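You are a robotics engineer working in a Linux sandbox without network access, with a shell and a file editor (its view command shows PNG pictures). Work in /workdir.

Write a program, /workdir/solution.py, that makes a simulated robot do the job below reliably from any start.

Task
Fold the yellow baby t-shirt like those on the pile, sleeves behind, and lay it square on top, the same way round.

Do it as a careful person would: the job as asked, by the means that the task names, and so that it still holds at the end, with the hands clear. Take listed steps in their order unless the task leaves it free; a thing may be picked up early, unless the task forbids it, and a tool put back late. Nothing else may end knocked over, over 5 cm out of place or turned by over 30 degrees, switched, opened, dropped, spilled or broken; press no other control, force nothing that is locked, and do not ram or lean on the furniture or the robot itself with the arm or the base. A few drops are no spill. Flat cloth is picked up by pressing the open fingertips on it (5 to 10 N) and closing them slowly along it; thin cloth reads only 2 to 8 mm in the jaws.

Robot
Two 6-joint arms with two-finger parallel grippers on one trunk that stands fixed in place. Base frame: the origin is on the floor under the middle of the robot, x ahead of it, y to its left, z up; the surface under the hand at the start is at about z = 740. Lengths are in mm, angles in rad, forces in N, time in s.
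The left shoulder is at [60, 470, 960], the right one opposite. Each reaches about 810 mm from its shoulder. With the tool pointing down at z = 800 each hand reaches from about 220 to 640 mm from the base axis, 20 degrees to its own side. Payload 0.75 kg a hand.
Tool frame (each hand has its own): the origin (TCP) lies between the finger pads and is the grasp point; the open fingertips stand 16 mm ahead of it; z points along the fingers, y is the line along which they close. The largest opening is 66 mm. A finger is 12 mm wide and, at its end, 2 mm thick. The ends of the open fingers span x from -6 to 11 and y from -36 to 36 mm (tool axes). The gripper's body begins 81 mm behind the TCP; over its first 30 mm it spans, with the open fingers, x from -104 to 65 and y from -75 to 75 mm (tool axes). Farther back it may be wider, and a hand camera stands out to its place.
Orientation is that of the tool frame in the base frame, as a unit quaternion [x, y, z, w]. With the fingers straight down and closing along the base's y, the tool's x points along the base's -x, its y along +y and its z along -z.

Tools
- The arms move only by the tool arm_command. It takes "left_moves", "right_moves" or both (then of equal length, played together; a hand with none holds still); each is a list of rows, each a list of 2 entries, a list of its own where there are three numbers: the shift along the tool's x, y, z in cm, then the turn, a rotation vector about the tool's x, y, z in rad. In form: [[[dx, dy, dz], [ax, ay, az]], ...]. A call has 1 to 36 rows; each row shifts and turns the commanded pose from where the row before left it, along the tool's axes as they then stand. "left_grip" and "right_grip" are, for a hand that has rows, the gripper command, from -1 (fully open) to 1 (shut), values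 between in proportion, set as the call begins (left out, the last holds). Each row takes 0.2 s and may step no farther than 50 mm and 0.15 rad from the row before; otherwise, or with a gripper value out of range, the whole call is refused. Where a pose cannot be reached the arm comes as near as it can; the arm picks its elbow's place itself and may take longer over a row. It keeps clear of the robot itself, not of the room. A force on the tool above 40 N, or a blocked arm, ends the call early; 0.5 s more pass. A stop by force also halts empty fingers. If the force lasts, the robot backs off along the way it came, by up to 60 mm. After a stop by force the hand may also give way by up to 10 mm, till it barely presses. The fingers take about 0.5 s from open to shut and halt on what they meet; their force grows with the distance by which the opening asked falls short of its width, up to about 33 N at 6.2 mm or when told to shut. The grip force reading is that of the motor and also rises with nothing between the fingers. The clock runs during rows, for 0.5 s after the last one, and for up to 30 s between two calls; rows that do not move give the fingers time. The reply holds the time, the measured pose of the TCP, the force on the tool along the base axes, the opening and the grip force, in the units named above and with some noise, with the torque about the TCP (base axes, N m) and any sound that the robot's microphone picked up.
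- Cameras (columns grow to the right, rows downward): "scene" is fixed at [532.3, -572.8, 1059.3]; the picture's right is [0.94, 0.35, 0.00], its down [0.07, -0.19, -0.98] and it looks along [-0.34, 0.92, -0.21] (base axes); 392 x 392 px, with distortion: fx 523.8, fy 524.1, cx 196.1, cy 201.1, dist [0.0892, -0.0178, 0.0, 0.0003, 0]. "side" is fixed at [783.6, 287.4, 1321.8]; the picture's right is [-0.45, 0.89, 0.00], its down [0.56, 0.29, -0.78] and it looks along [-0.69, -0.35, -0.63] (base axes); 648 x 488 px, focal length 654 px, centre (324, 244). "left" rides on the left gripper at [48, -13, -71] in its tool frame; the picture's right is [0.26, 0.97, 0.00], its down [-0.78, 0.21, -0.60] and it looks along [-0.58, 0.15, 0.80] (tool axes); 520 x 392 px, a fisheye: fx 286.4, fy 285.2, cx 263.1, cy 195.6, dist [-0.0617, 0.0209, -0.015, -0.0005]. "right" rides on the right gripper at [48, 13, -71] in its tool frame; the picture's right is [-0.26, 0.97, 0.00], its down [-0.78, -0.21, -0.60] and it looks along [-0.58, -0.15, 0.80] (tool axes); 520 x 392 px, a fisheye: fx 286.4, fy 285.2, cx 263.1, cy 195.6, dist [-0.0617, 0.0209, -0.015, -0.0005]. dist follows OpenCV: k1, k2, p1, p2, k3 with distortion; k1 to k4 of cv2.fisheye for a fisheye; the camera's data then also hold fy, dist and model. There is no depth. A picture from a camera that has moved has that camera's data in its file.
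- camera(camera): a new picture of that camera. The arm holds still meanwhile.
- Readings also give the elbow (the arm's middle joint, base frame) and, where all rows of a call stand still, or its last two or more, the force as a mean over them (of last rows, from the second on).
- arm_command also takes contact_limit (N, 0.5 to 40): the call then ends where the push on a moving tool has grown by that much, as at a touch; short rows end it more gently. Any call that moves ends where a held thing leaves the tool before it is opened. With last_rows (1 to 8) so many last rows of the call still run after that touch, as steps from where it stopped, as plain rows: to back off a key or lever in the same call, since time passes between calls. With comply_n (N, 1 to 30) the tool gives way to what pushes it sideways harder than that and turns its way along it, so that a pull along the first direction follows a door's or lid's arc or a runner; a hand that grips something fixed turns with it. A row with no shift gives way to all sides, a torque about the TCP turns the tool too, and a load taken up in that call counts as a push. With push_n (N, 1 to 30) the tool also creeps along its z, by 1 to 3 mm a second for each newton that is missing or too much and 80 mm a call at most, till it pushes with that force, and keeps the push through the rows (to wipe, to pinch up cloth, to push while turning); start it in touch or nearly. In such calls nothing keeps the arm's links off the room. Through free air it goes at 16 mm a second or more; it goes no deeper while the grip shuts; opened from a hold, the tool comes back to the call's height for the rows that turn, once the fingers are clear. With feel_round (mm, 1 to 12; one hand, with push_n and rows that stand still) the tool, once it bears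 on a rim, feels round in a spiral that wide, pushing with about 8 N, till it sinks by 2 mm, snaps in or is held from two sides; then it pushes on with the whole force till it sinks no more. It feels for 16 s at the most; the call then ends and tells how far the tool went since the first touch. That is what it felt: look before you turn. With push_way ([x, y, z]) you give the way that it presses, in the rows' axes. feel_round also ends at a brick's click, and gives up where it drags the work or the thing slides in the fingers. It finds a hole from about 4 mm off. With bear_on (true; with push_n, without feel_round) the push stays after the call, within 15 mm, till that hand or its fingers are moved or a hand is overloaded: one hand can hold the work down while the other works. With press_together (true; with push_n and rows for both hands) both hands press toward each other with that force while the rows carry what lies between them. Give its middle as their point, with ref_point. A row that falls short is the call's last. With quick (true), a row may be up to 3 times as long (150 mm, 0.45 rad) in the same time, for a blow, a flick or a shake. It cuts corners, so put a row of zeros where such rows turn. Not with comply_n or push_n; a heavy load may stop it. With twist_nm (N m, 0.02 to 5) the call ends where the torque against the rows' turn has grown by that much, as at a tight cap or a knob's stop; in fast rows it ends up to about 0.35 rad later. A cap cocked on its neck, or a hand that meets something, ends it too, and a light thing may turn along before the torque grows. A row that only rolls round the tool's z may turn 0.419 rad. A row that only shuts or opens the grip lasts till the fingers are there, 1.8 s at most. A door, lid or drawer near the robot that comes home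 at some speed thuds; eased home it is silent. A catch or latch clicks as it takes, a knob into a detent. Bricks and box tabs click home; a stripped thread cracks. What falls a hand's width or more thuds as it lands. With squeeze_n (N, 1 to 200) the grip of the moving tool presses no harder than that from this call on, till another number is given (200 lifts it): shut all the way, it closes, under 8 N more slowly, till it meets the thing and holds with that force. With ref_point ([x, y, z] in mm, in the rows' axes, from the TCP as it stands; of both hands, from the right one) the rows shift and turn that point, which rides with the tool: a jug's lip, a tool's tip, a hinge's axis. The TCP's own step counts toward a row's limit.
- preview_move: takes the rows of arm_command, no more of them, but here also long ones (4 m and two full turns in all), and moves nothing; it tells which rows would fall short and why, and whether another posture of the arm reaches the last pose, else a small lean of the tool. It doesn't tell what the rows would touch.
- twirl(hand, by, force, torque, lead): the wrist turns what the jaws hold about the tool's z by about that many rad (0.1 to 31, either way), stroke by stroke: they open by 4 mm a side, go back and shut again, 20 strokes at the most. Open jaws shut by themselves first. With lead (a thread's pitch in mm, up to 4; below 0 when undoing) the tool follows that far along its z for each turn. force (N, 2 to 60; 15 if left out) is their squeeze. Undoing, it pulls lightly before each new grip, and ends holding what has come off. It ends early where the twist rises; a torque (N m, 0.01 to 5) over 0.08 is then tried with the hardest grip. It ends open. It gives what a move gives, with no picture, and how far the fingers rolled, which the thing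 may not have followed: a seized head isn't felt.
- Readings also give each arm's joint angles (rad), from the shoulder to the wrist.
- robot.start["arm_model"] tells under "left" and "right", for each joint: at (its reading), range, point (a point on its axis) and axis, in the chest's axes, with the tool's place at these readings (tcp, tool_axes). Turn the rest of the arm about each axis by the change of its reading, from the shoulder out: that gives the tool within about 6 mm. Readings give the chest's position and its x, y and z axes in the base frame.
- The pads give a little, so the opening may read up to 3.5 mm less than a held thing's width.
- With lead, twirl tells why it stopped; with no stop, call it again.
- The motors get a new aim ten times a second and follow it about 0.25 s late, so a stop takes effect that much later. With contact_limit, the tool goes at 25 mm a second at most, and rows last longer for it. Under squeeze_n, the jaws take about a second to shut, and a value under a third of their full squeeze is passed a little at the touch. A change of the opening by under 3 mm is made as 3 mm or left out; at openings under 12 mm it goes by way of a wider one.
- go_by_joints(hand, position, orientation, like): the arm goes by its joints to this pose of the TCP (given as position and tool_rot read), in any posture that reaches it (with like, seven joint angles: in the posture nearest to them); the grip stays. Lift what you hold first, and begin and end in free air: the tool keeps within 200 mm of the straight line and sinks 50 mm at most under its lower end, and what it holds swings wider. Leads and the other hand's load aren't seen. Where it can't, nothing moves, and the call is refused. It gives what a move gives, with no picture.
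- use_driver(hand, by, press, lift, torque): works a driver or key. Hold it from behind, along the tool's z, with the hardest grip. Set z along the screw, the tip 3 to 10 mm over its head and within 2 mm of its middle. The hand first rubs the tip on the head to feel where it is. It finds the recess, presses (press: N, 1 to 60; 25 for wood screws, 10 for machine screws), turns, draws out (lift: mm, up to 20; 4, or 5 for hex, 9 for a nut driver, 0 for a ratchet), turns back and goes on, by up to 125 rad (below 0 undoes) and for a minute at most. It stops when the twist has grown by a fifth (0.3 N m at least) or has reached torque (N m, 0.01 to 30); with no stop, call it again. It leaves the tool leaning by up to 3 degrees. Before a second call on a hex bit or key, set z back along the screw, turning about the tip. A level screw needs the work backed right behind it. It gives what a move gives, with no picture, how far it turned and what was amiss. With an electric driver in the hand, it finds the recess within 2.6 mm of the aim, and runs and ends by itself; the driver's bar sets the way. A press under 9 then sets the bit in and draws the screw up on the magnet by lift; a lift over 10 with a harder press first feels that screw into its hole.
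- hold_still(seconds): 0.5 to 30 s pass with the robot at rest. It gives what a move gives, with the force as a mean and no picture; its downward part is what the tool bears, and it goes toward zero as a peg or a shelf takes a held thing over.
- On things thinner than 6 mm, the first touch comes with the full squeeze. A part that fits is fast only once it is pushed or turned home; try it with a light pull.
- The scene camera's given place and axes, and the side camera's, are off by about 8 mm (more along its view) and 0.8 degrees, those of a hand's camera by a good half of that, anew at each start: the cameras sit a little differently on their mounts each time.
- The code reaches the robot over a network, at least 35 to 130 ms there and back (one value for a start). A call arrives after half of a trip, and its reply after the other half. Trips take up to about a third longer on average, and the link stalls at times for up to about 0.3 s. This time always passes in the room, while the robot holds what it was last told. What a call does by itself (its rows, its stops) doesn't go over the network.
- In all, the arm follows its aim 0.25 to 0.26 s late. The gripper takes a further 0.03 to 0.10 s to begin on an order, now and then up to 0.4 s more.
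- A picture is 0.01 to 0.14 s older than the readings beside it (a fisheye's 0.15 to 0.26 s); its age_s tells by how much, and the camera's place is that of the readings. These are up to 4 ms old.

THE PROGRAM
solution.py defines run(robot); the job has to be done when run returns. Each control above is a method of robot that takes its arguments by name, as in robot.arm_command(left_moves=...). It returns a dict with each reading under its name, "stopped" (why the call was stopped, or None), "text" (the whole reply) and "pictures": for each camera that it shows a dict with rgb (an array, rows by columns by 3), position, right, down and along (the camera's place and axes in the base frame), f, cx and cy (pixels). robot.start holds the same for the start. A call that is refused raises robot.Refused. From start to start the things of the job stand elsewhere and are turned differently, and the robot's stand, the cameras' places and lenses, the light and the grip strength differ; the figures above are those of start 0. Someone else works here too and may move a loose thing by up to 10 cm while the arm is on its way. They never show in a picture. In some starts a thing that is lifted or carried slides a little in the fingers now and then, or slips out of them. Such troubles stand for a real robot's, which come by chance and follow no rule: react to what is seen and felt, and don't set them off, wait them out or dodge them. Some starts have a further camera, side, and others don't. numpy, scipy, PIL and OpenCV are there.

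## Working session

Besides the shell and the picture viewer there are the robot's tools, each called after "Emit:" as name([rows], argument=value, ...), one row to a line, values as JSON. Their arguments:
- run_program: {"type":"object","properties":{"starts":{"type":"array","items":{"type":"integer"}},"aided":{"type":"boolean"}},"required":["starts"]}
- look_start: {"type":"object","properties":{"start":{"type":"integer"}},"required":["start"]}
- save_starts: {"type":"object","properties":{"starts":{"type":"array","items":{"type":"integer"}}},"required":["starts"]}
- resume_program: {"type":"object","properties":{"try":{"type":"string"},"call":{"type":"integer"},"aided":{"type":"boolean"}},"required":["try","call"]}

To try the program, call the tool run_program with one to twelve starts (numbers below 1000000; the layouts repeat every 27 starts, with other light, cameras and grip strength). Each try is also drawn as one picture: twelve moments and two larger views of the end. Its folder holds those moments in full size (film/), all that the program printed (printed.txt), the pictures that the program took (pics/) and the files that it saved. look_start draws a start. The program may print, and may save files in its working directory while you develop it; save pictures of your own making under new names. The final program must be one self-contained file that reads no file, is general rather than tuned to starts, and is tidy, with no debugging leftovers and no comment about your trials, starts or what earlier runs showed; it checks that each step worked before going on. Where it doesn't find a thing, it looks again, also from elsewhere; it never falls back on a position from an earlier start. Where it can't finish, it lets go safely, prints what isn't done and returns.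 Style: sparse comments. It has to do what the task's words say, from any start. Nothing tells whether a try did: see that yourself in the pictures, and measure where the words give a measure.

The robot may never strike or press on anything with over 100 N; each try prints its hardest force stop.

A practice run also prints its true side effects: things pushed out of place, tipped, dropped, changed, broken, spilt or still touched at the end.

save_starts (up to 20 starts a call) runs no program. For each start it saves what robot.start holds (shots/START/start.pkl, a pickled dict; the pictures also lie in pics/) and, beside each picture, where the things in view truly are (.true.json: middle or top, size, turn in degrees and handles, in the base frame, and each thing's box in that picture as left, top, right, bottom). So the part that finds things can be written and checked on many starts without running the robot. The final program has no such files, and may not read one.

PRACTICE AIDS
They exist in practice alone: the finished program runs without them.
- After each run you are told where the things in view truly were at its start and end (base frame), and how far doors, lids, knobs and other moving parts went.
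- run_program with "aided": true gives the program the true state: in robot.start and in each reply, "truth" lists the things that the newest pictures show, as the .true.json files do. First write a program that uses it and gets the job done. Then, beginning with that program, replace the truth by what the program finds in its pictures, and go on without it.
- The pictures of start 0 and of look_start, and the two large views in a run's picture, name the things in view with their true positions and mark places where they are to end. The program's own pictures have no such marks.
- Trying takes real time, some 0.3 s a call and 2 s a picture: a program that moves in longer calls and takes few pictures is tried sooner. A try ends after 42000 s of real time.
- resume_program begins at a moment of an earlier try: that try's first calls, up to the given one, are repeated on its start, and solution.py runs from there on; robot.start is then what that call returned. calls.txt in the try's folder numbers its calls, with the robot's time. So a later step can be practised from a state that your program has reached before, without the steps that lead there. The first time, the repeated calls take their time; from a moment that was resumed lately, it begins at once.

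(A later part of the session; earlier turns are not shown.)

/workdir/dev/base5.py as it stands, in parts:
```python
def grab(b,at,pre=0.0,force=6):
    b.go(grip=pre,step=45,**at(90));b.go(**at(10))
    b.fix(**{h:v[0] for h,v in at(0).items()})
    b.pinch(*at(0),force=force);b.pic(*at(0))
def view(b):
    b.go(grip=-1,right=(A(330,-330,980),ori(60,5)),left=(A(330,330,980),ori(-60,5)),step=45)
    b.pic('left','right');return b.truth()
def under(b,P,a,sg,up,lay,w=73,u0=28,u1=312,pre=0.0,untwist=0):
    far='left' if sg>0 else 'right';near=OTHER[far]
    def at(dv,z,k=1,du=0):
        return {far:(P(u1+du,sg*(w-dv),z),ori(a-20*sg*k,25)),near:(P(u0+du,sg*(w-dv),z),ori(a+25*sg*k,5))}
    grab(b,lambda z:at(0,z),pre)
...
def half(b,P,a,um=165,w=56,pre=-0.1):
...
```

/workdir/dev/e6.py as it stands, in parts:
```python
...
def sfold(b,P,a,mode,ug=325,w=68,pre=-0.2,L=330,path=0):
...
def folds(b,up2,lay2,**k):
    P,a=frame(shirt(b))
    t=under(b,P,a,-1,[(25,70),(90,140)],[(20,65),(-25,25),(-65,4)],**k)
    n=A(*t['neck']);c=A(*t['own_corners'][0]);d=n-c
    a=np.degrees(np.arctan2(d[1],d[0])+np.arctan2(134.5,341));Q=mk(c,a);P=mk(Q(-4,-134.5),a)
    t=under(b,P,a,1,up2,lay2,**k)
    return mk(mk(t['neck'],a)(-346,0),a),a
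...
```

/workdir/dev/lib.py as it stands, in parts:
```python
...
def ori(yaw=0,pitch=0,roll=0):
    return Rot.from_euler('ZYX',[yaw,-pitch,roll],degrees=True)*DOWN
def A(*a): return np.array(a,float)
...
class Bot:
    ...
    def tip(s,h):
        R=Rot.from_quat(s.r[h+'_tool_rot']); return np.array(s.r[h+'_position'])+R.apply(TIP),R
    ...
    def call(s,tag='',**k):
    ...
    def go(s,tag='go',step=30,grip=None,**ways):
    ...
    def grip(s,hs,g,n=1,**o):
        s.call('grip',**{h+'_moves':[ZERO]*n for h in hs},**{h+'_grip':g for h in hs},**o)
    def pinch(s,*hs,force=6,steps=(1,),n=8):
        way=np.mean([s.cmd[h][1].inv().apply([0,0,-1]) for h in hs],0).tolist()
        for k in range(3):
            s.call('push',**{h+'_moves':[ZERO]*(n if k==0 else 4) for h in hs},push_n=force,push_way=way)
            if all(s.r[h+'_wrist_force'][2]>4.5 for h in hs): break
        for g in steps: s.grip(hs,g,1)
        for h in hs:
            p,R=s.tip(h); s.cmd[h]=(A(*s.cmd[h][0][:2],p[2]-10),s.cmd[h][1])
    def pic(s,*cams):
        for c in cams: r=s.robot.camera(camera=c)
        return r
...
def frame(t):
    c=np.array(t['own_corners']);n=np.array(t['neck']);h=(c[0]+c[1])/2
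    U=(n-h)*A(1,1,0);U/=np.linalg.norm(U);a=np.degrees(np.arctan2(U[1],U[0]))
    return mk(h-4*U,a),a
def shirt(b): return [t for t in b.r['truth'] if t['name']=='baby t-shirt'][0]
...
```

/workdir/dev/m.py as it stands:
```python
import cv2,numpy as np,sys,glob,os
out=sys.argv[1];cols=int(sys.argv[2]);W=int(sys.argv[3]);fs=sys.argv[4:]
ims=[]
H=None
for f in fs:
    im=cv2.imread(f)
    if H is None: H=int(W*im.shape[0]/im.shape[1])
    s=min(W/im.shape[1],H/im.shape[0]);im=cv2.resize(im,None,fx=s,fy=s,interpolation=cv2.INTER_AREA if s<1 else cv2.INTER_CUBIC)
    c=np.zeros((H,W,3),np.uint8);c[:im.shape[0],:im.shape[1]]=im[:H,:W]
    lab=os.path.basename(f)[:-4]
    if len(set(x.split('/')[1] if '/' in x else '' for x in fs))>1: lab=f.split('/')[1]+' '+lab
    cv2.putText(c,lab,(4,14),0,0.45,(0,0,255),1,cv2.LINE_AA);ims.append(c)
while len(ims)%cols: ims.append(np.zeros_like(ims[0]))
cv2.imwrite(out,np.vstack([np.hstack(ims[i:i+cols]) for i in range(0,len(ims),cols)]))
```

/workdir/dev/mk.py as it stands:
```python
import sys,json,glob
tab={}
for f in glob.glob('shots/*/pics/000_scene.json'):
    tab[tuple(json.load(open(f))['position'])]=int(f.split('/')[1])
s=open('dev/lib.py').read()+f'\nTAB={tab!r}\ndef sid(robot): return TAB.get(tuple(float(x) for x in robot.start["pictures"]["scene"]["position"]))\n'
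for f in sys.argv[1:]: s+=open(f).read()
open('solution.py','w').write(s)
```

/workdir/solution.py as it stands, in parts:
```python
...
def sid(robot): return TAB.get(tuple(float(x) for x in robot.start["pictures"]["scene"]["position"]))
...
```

```bash
cd /workdir; head -14 runs/011_start551/printed.txt | cut -c1-150; for s in 281 335 470 200; do grep -E "^(push|grip|fix)" runs/011_start$s/printed.txt | head -7 | cut -c1-170; echo; done; ls runs/011_start281/pics/*.png | xargs -n1 basename | tr '\n' ' '
```

```text
PILE [([405.0, -369.0, 770.0], -7.0, 0), ([401.0, -383.0, 750.0], -10.0, 0)]
go    t=2.0 | r [ 408 -365  867] e[3 4 5] 0.8 F[1 1 2] op 66.0 
go    t=3.2 | r [ 408 -365  798] e[3 4 4] 0.9 F[1 1 1] op 66.0 
push  t=5.3 | r [ 408 -365  788] e[ 3  4 -6] 0.9 F[2 0 2] op 66.0 
PILE [([405.0, -369.0, 770.0], -7.0, 0), ([401.0, -383.0, 750.0], -10.0, 0)]
push  t=7.6 | r [ 391 -438  775] e[-14 -69 -19] 13.2 F[4 1 2] op 65.7 
PILE [([400.0, -413.0, 767.0], -13.0, 0), ([396.0, -425.0, 750.0], -16.0, 0)]
push  t=9.8 | r [ 408 -370  775] e[  3  -1 -19] 1.4 F[-4 -3  4] op 65.7 
PILE [([412.0, -345.0, 767.0], -2.0, 0), ([409.0, -352.0, 750.0], -4.0, 0)]
go    t=11.0 | r [ 400 -367  852] e[ -5   2 -10] 1.5 F[ 0  0 -2] op 66.0 
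PILE [([411.0, -345.0, 770.0], -2.0, 0), ([408.0, -352.0, 750.0], -4.0, 0)]
go    t=14.0 | r [ 415 -237  858] e[-1  0 -4] 1.5 F[-5 -6  1] op 66.0 
go    t=15.4 | r [ 416 -234  756] e[ 0  3 -1] 1.0 F[0 1 1] op 66.0 
push  t=16.9 | r [ 416 -234  748] e[ 0  3 -9] 0.9 F[0 0 1] op 66.0 
fix   t=4.1 | l [256 -51 746] e[ 5  0 -6] 0.7 F[ 3 -7 -2] op 24.3 | r [538 -62 753] e[2 3 1] 0.7 F[2 2 2] op 24.8 
push  t=6.2 | l [256 -55 741] e[  6  -4 -11] 1.4 F[ 0  1 10] op 24.5 | r [541 -59 748] e[ 4  5 -4] 1.0 F[-4 -4  7] op 24.6 
grip  t=11.8 | l [257 -56 741] e[  7  -5 -11] 1.6 F[1 0 8] op 4.6 | r [541 -59 748] e[ 4  5 -4] 1.0 F[-6 -4  7] op 4.8 
grip  t=18.9 | l [ 270 -121  746] e[5 0 0] 0.8 F[-1  2  5] op 28.6 | r [ 552 -120  749] e[3 8 3] 1.2 F[4 5 4] op 30.1 
fix   t=27.4 | l [537  26 750] e[-4  1 -2] 0.6 F[-7  8  2] op 24.8 | r [254   7 746] e[ 7 -1 -6] 0.6 F[ 3  5 -2] op 24.6 
push  t=29.5 | l [543  20 745] e[ 1 -5 -7] 0.6 F[-7  7  9] op 25.0 | r [256  13 744] e[ 9  5 -8] 1.4 F[ 0 -2 10] op 24.3 
grip  t=35.1 | l [545  20 744] e[ 3 -5 -8] 1.1 F[0 0 5] op 3.0 | r [256  15 744] e[ 9  7 -8] 2.0 F[ 2  3 11] op 0.0 

fix   t=4.1 | l [254 -53 752] e[ 1 -1  0] 0.8 F[ 1 -4  1] op 24.8 | r [536 -61 749] e[-3  6 -3] 0.7 F[3 5 1] op 24.4 
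push  t=6.3 | l [255 -56 741] e[  2  -4 -11] 1.4 F[-1  1  8] op 24.8 | r [540 -58 748] e[ 0  9 -4] 1.1 F[-7 -5  8] op 24.4 
grip  t=7.7 | l [256 -56 741] e[  2  -4 -11] 1.6 F[ 1 -1  8] op 2.0 | r [541 -58 748] e[ 1  9 -4] 1.1 F[-3  0  6] op 1.6 
grip  t=14.3 | l [ 266 -117  744] e[ 2  3 -2] 0.6 F[0 1 2] op 29.6 | r [ 551 -117  747] e[ 2 10  1] 0.9 F[3 3 5] op 30.0 
fix   t=23.9 | l [555  16 751] e[-5  4 -1] 0.6 F[-6  7  3] op 24.4 | r [272  10 749] e[ 5  1 -3] 0.5 F[2 3 0] op 24.8 
push  t=26.1 | l [562  10 746] e[ 2 -2 -6] 0.8 F[-6  7  8] op 24.4 | r [272  14 744] e[ 4  4 -8] 1.4 F[1 0 8] op 24.4 
grip  t=27.5 | l [563  10 744] e[ 2 -2 -8] 0.8 F[-6  7  6] op 2.4 | r [271  16 744] e[ 4  6 -8] 1.8 F[ 1 -1  9] op 0.0 

fix   t=4.2 | l [250 -52 752] e[6 1 0] 0.5 F[ 2 -4  0] op 24.8 | r [538 -62 750] e[ 2  4 -2] 0.6 F[ 3  3 -1] op 24.8 
push  t=6.3 | l [250 -55 742] e[  5  -2 -10] 1.2 F[0 0 8] op 24.8 | r [541 -58 748] e[ 5  7 -4] 1.0 F[-5 -6  8] op 24.8 
grip  t=11.9 | l [251 -56 741] e[  6  -3 -11] 1.4 F[ 2 -1  6] op 2.5 | r [542 -58 748] e[ 7  7 -4] 0.8 F[-6 -5  7] op 2.2 
grip  t=18.7 | l [ 262 -115  744] e[ 4  5 -2] 0.8 F[-3 10  3] op 29.2 | r [ 555 -119  749] e[7 8 3] 0.9 F[3 4 5] op 30.2 
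fix   t=28.9 | l [560  23 750] e[-1  3 -2] 0.4 F[-1  4  2] op 25.2 | r [273   8 745] e[11  3 -7] 0.4 F[2 7 0] op 25.2 
push  t=31.1 | l [564  19 746] e[ 4 -1 -6] 0.7 F[-7  8  8] op 25.2 | r [274  10 745] e[11  5 -7] 0.9 F[2 4 8] op 25.2 
grip  t=32.5 | l [565  19 744] e[ 4 -1 -8] 0.6 F[-5  6  7] op 2.5 | r [274  10 744] e[12  6 -8] 1.5 F[4 4 8] op 0.0 

fix   t=4.1 | l [251 -52 749] e[ 7  1 -3] 0.8 F[ 2 -5 -1] op 24.5 | r [537 -62 753] e[0 5 1] 0.2 F[ 2  3 -1] op 25.2 
push  t=6.3 | l [251 -54 741] e[  7  -2 -11] 1.2 F[0 3 8] op 24.5 | r [541 -59 748] e[ 3  7 -4] 0.8 F[-6 -6  8] op 25.2 
grip  t=7.9 | l [251 -55 741] e[  7  -3 -11] 1.4 F[-1  3 10] op 2.0 | r [541 -59 748] e[ 3  7 -4] 0.8 F[-7 -6  8] op 2.4 
grip  t=14.4 | l [ 262 -117  744] e[ 4  4 -2] 0.8 F[-1  6  4] op 29.9 | r [ 551 -118  749] e[2 9 3] 0.7 F[1 3 2] op 30.3 
fix   t=24.4 | l [559  21 749] e[-3  5 -3] 1.1 F[-6  8  2] op 24.1 | r [271  10 746] e[ 8  0 -6] 0.6 F[3 5 1] op 25.2 
push  t=26.6 | l [566  15 745] e[ 4 -1 -7] 0.4 F[-7  6  7] op 24.1 | r [272  14 745] e[ 9  4 -7] 1.1 F[ 2  4 10] op 24.8 
grip  t=27.9 | l [566  15 744] e[ 5 -1 -8] 0.7 F[-4  6  6] op 0.0 | r [271  15 745] e[ 8  5 -7] 1.3 F[1 1 6] op 2.4 

000_left.png 000_right.png 000_scene.png 000_side.png 008_right.png 009_left.png 013_left.png 014_right.png 019_left.png 020_right.png 021_side.png 029_left.png 030_right.png 034_left.png 035_right.png 039_left.png 040_right.png 041_side.png 049_left.png 050_right.png 052_side.png 053_scene.png 054_left.png 055_right.png 057_side.png 058_scene.png 060_side.png 061_scene.png 062_left.png 063_right.png 067_left.png 068_right.png 069_side.png 
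```

```bash
cd /workdir; python3 dev/m.py /tmp/a.png 4 480 runs/011_start281/pics/{008_right,009_left,029_left,030_right}.png $(ls runs/011_start335/pics/*_{left,right}.png | sort -t/ -k4 | sed -n '3,4p;9,10p') $(ls runs/011_start200/pics/*_{left,right}.png | sort -t/ -k4 | sed -n '3,4p;9,10p') runs/011_start281/pics/{052_side,057_side,060_side,069_side}.png
```

```text
(no output)
```

View /tmp/a.png

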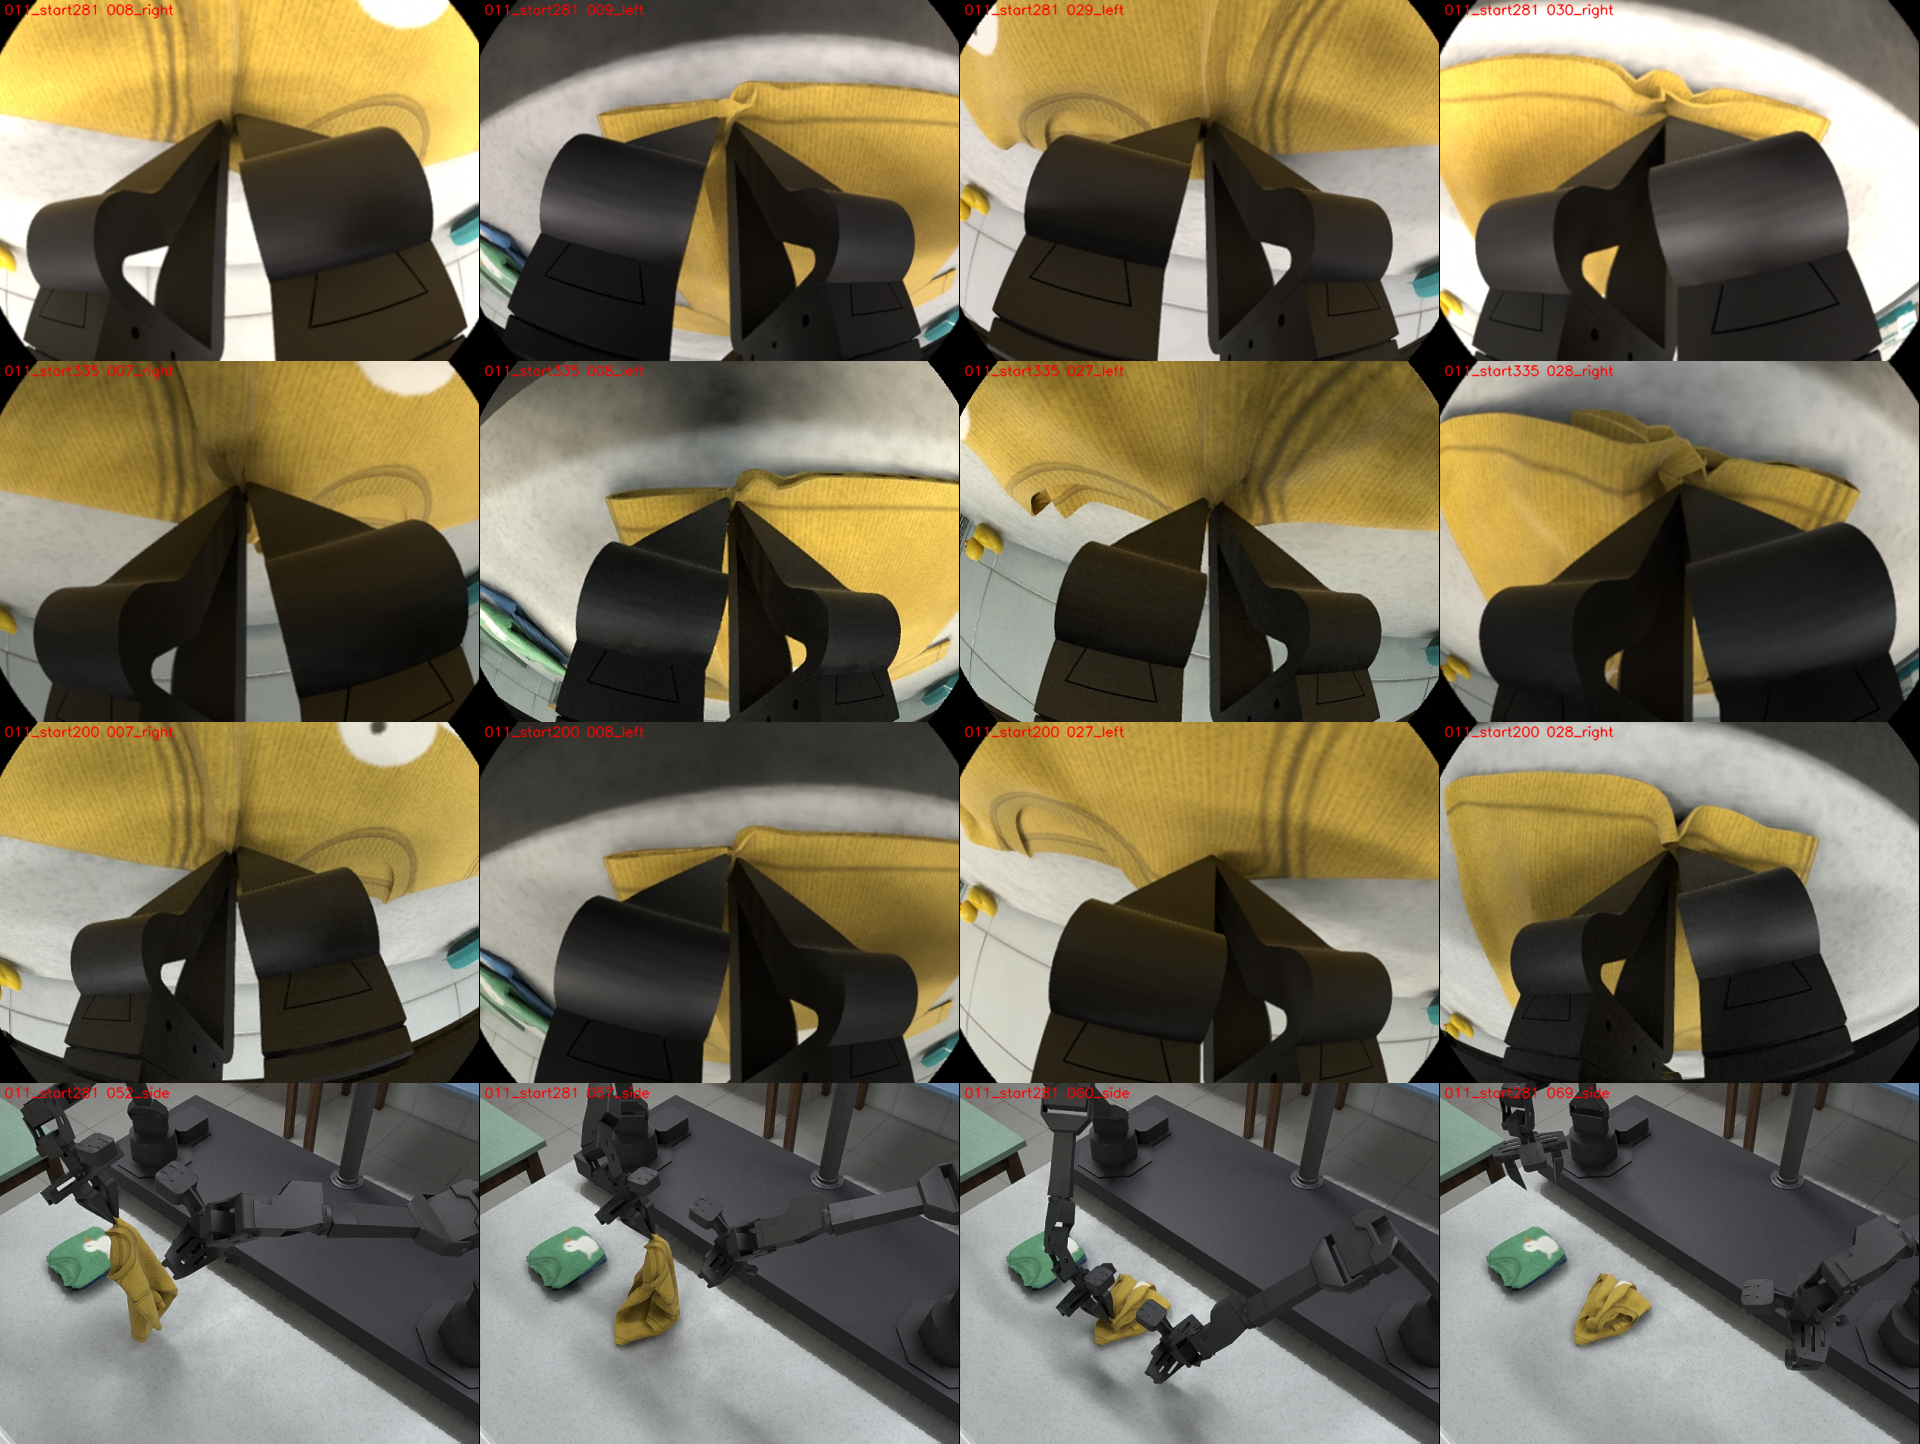

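```bash
cd /workdir; python3 - <<'E'
s=open('dev/base5.py').read()
s=s.replace("""    b.pinch(*at(0),force=force);b.pic(*at(0))""","""    b.pinch(*at(0),force=force)
    for k in range(3):
        bad=[h for h in at(0) if b.r[h+'_opening']<1.0]
        if not bad: break
        b.grip(bad,pre-0.25,1)
        b.go(**{h:(b.cmd[h][0]+A(0,0,25),b.cmd[h][1]) for h in bad});b.go(**{h:(b.cmd[h][0]-A(0,0,12),b.cmd[h][1]) for h in bad})
        b.pinch(*bad,force=force+2)
    b.pic(*at(0))""")
open('dev/base5.py','w').write(s)
s=open('dev/e6.py').read()
s=s[:s.index('def run')]
open('dev/base6.py','w').write(s)
E
cat > dev/e7.py <<'E'
def pinchtest(b,sets):
    P,a=frame(shirt(b));res=[]
    for j,(pre,force,how) in enumerate(sets):
        sg=1 if j%2 else -1;w=73-(j//2%3)*25
        far='left' if sg>0 else 'right';near=OTHER[far]
        at=lambda z:{far:(P(300-(j//6%2)*25,sg*w,z),ori(a-20*sg,25)),near:(P(36+(j//6%2)*25,sg*w,z),ori(a+25*sg,5))}
        b.go(grip=pre,step=45,**at(90));b.go(**at(8))
        hs=list(at(0));way=np.mean([b.cmd[h][1].inv().apply([0,0,-1]) for h in hs],0).tolist()
        b.call('push',**{h+'_moves':[ZERO]*10 for h in hs},push_n=force,push_way=way)
        if how=='fast': b.grip(hs,1,1)
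        if how=='slow': b.grip(hs,1,1,squeeze_n=5);b.grip(hs,1,2,squeeze_n=200)
        if how=='steps':
            for g in np.linspace(pre,1,5)[1:]: b.grip(hs,float(g),1)
        if how=='push': b.grip(hs,1,6,push_n=force,push_way=way)
        res.append((pre,force,how,sg,b.r[far+'_opening'],b.r[near+'_opening']))
        b.grip(hs,pre,1)
        for h in hs: b.cmd[h]=(A(*b.cmd[h][0][:2],b.tip(h)[0][2]-10),b.cmd[h][1])
        b.go(step=45,**at(90))
        b.go(step=45,left=(A(400,200,850),ori(0,15)),right=(A(400,-200,850),ori(0,15)))
    for r in res: print(r)
def run(robot):
    b=Bot(robot);i=sid(robot)
    upA=[(25,70),(85,130),(120,140)];layA=[(65,95),(10,45),(-12,5)]
    upB=[(25,70),(85,135),(105,150)];layB=[(40,100),(-5,45),(-20,5)]
    if i==281: sfold(b,*folds(b,upA,layA,pre=-0.1,untwist=1),'u')
    if i==335: sfold(b,*folds(b,upB,layB,pre=-0.1,untwist=1),'v',w=76,ug=320)
    if i==470: sfold(b,*folds(b,upA,layA,pre=-0.25,untwist=1,u0=24),'u',w=62,ug=318,pre=-0.5)
    if i==200: half(b,*folds(b,upB,layB,pre=-0.25,untwist=1,u0=24),w=70,pre=-0.3)
    if i==497: pinchtest(b,[(0,6,h) for h in ('fast','fast','slow','slow','push','push')])
    if i==551: pinchtest(b,[(-0.3,6,h) for h in ('fast','fast','slow','slow','steps','steps')])
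    if i==173: pinchtest(b,[(0,10,h) for h in ('fast','fast','slow','slow','steps','steps')])
    if i==443: pinchtest(b,[(0,3.5,h) for h in ('fast','fast','slow','slow','steps','steps')])
E
python3 dev/mk.py dev/base5.py dev/base6.py dev/e7.py
```

```text
(no output)
```

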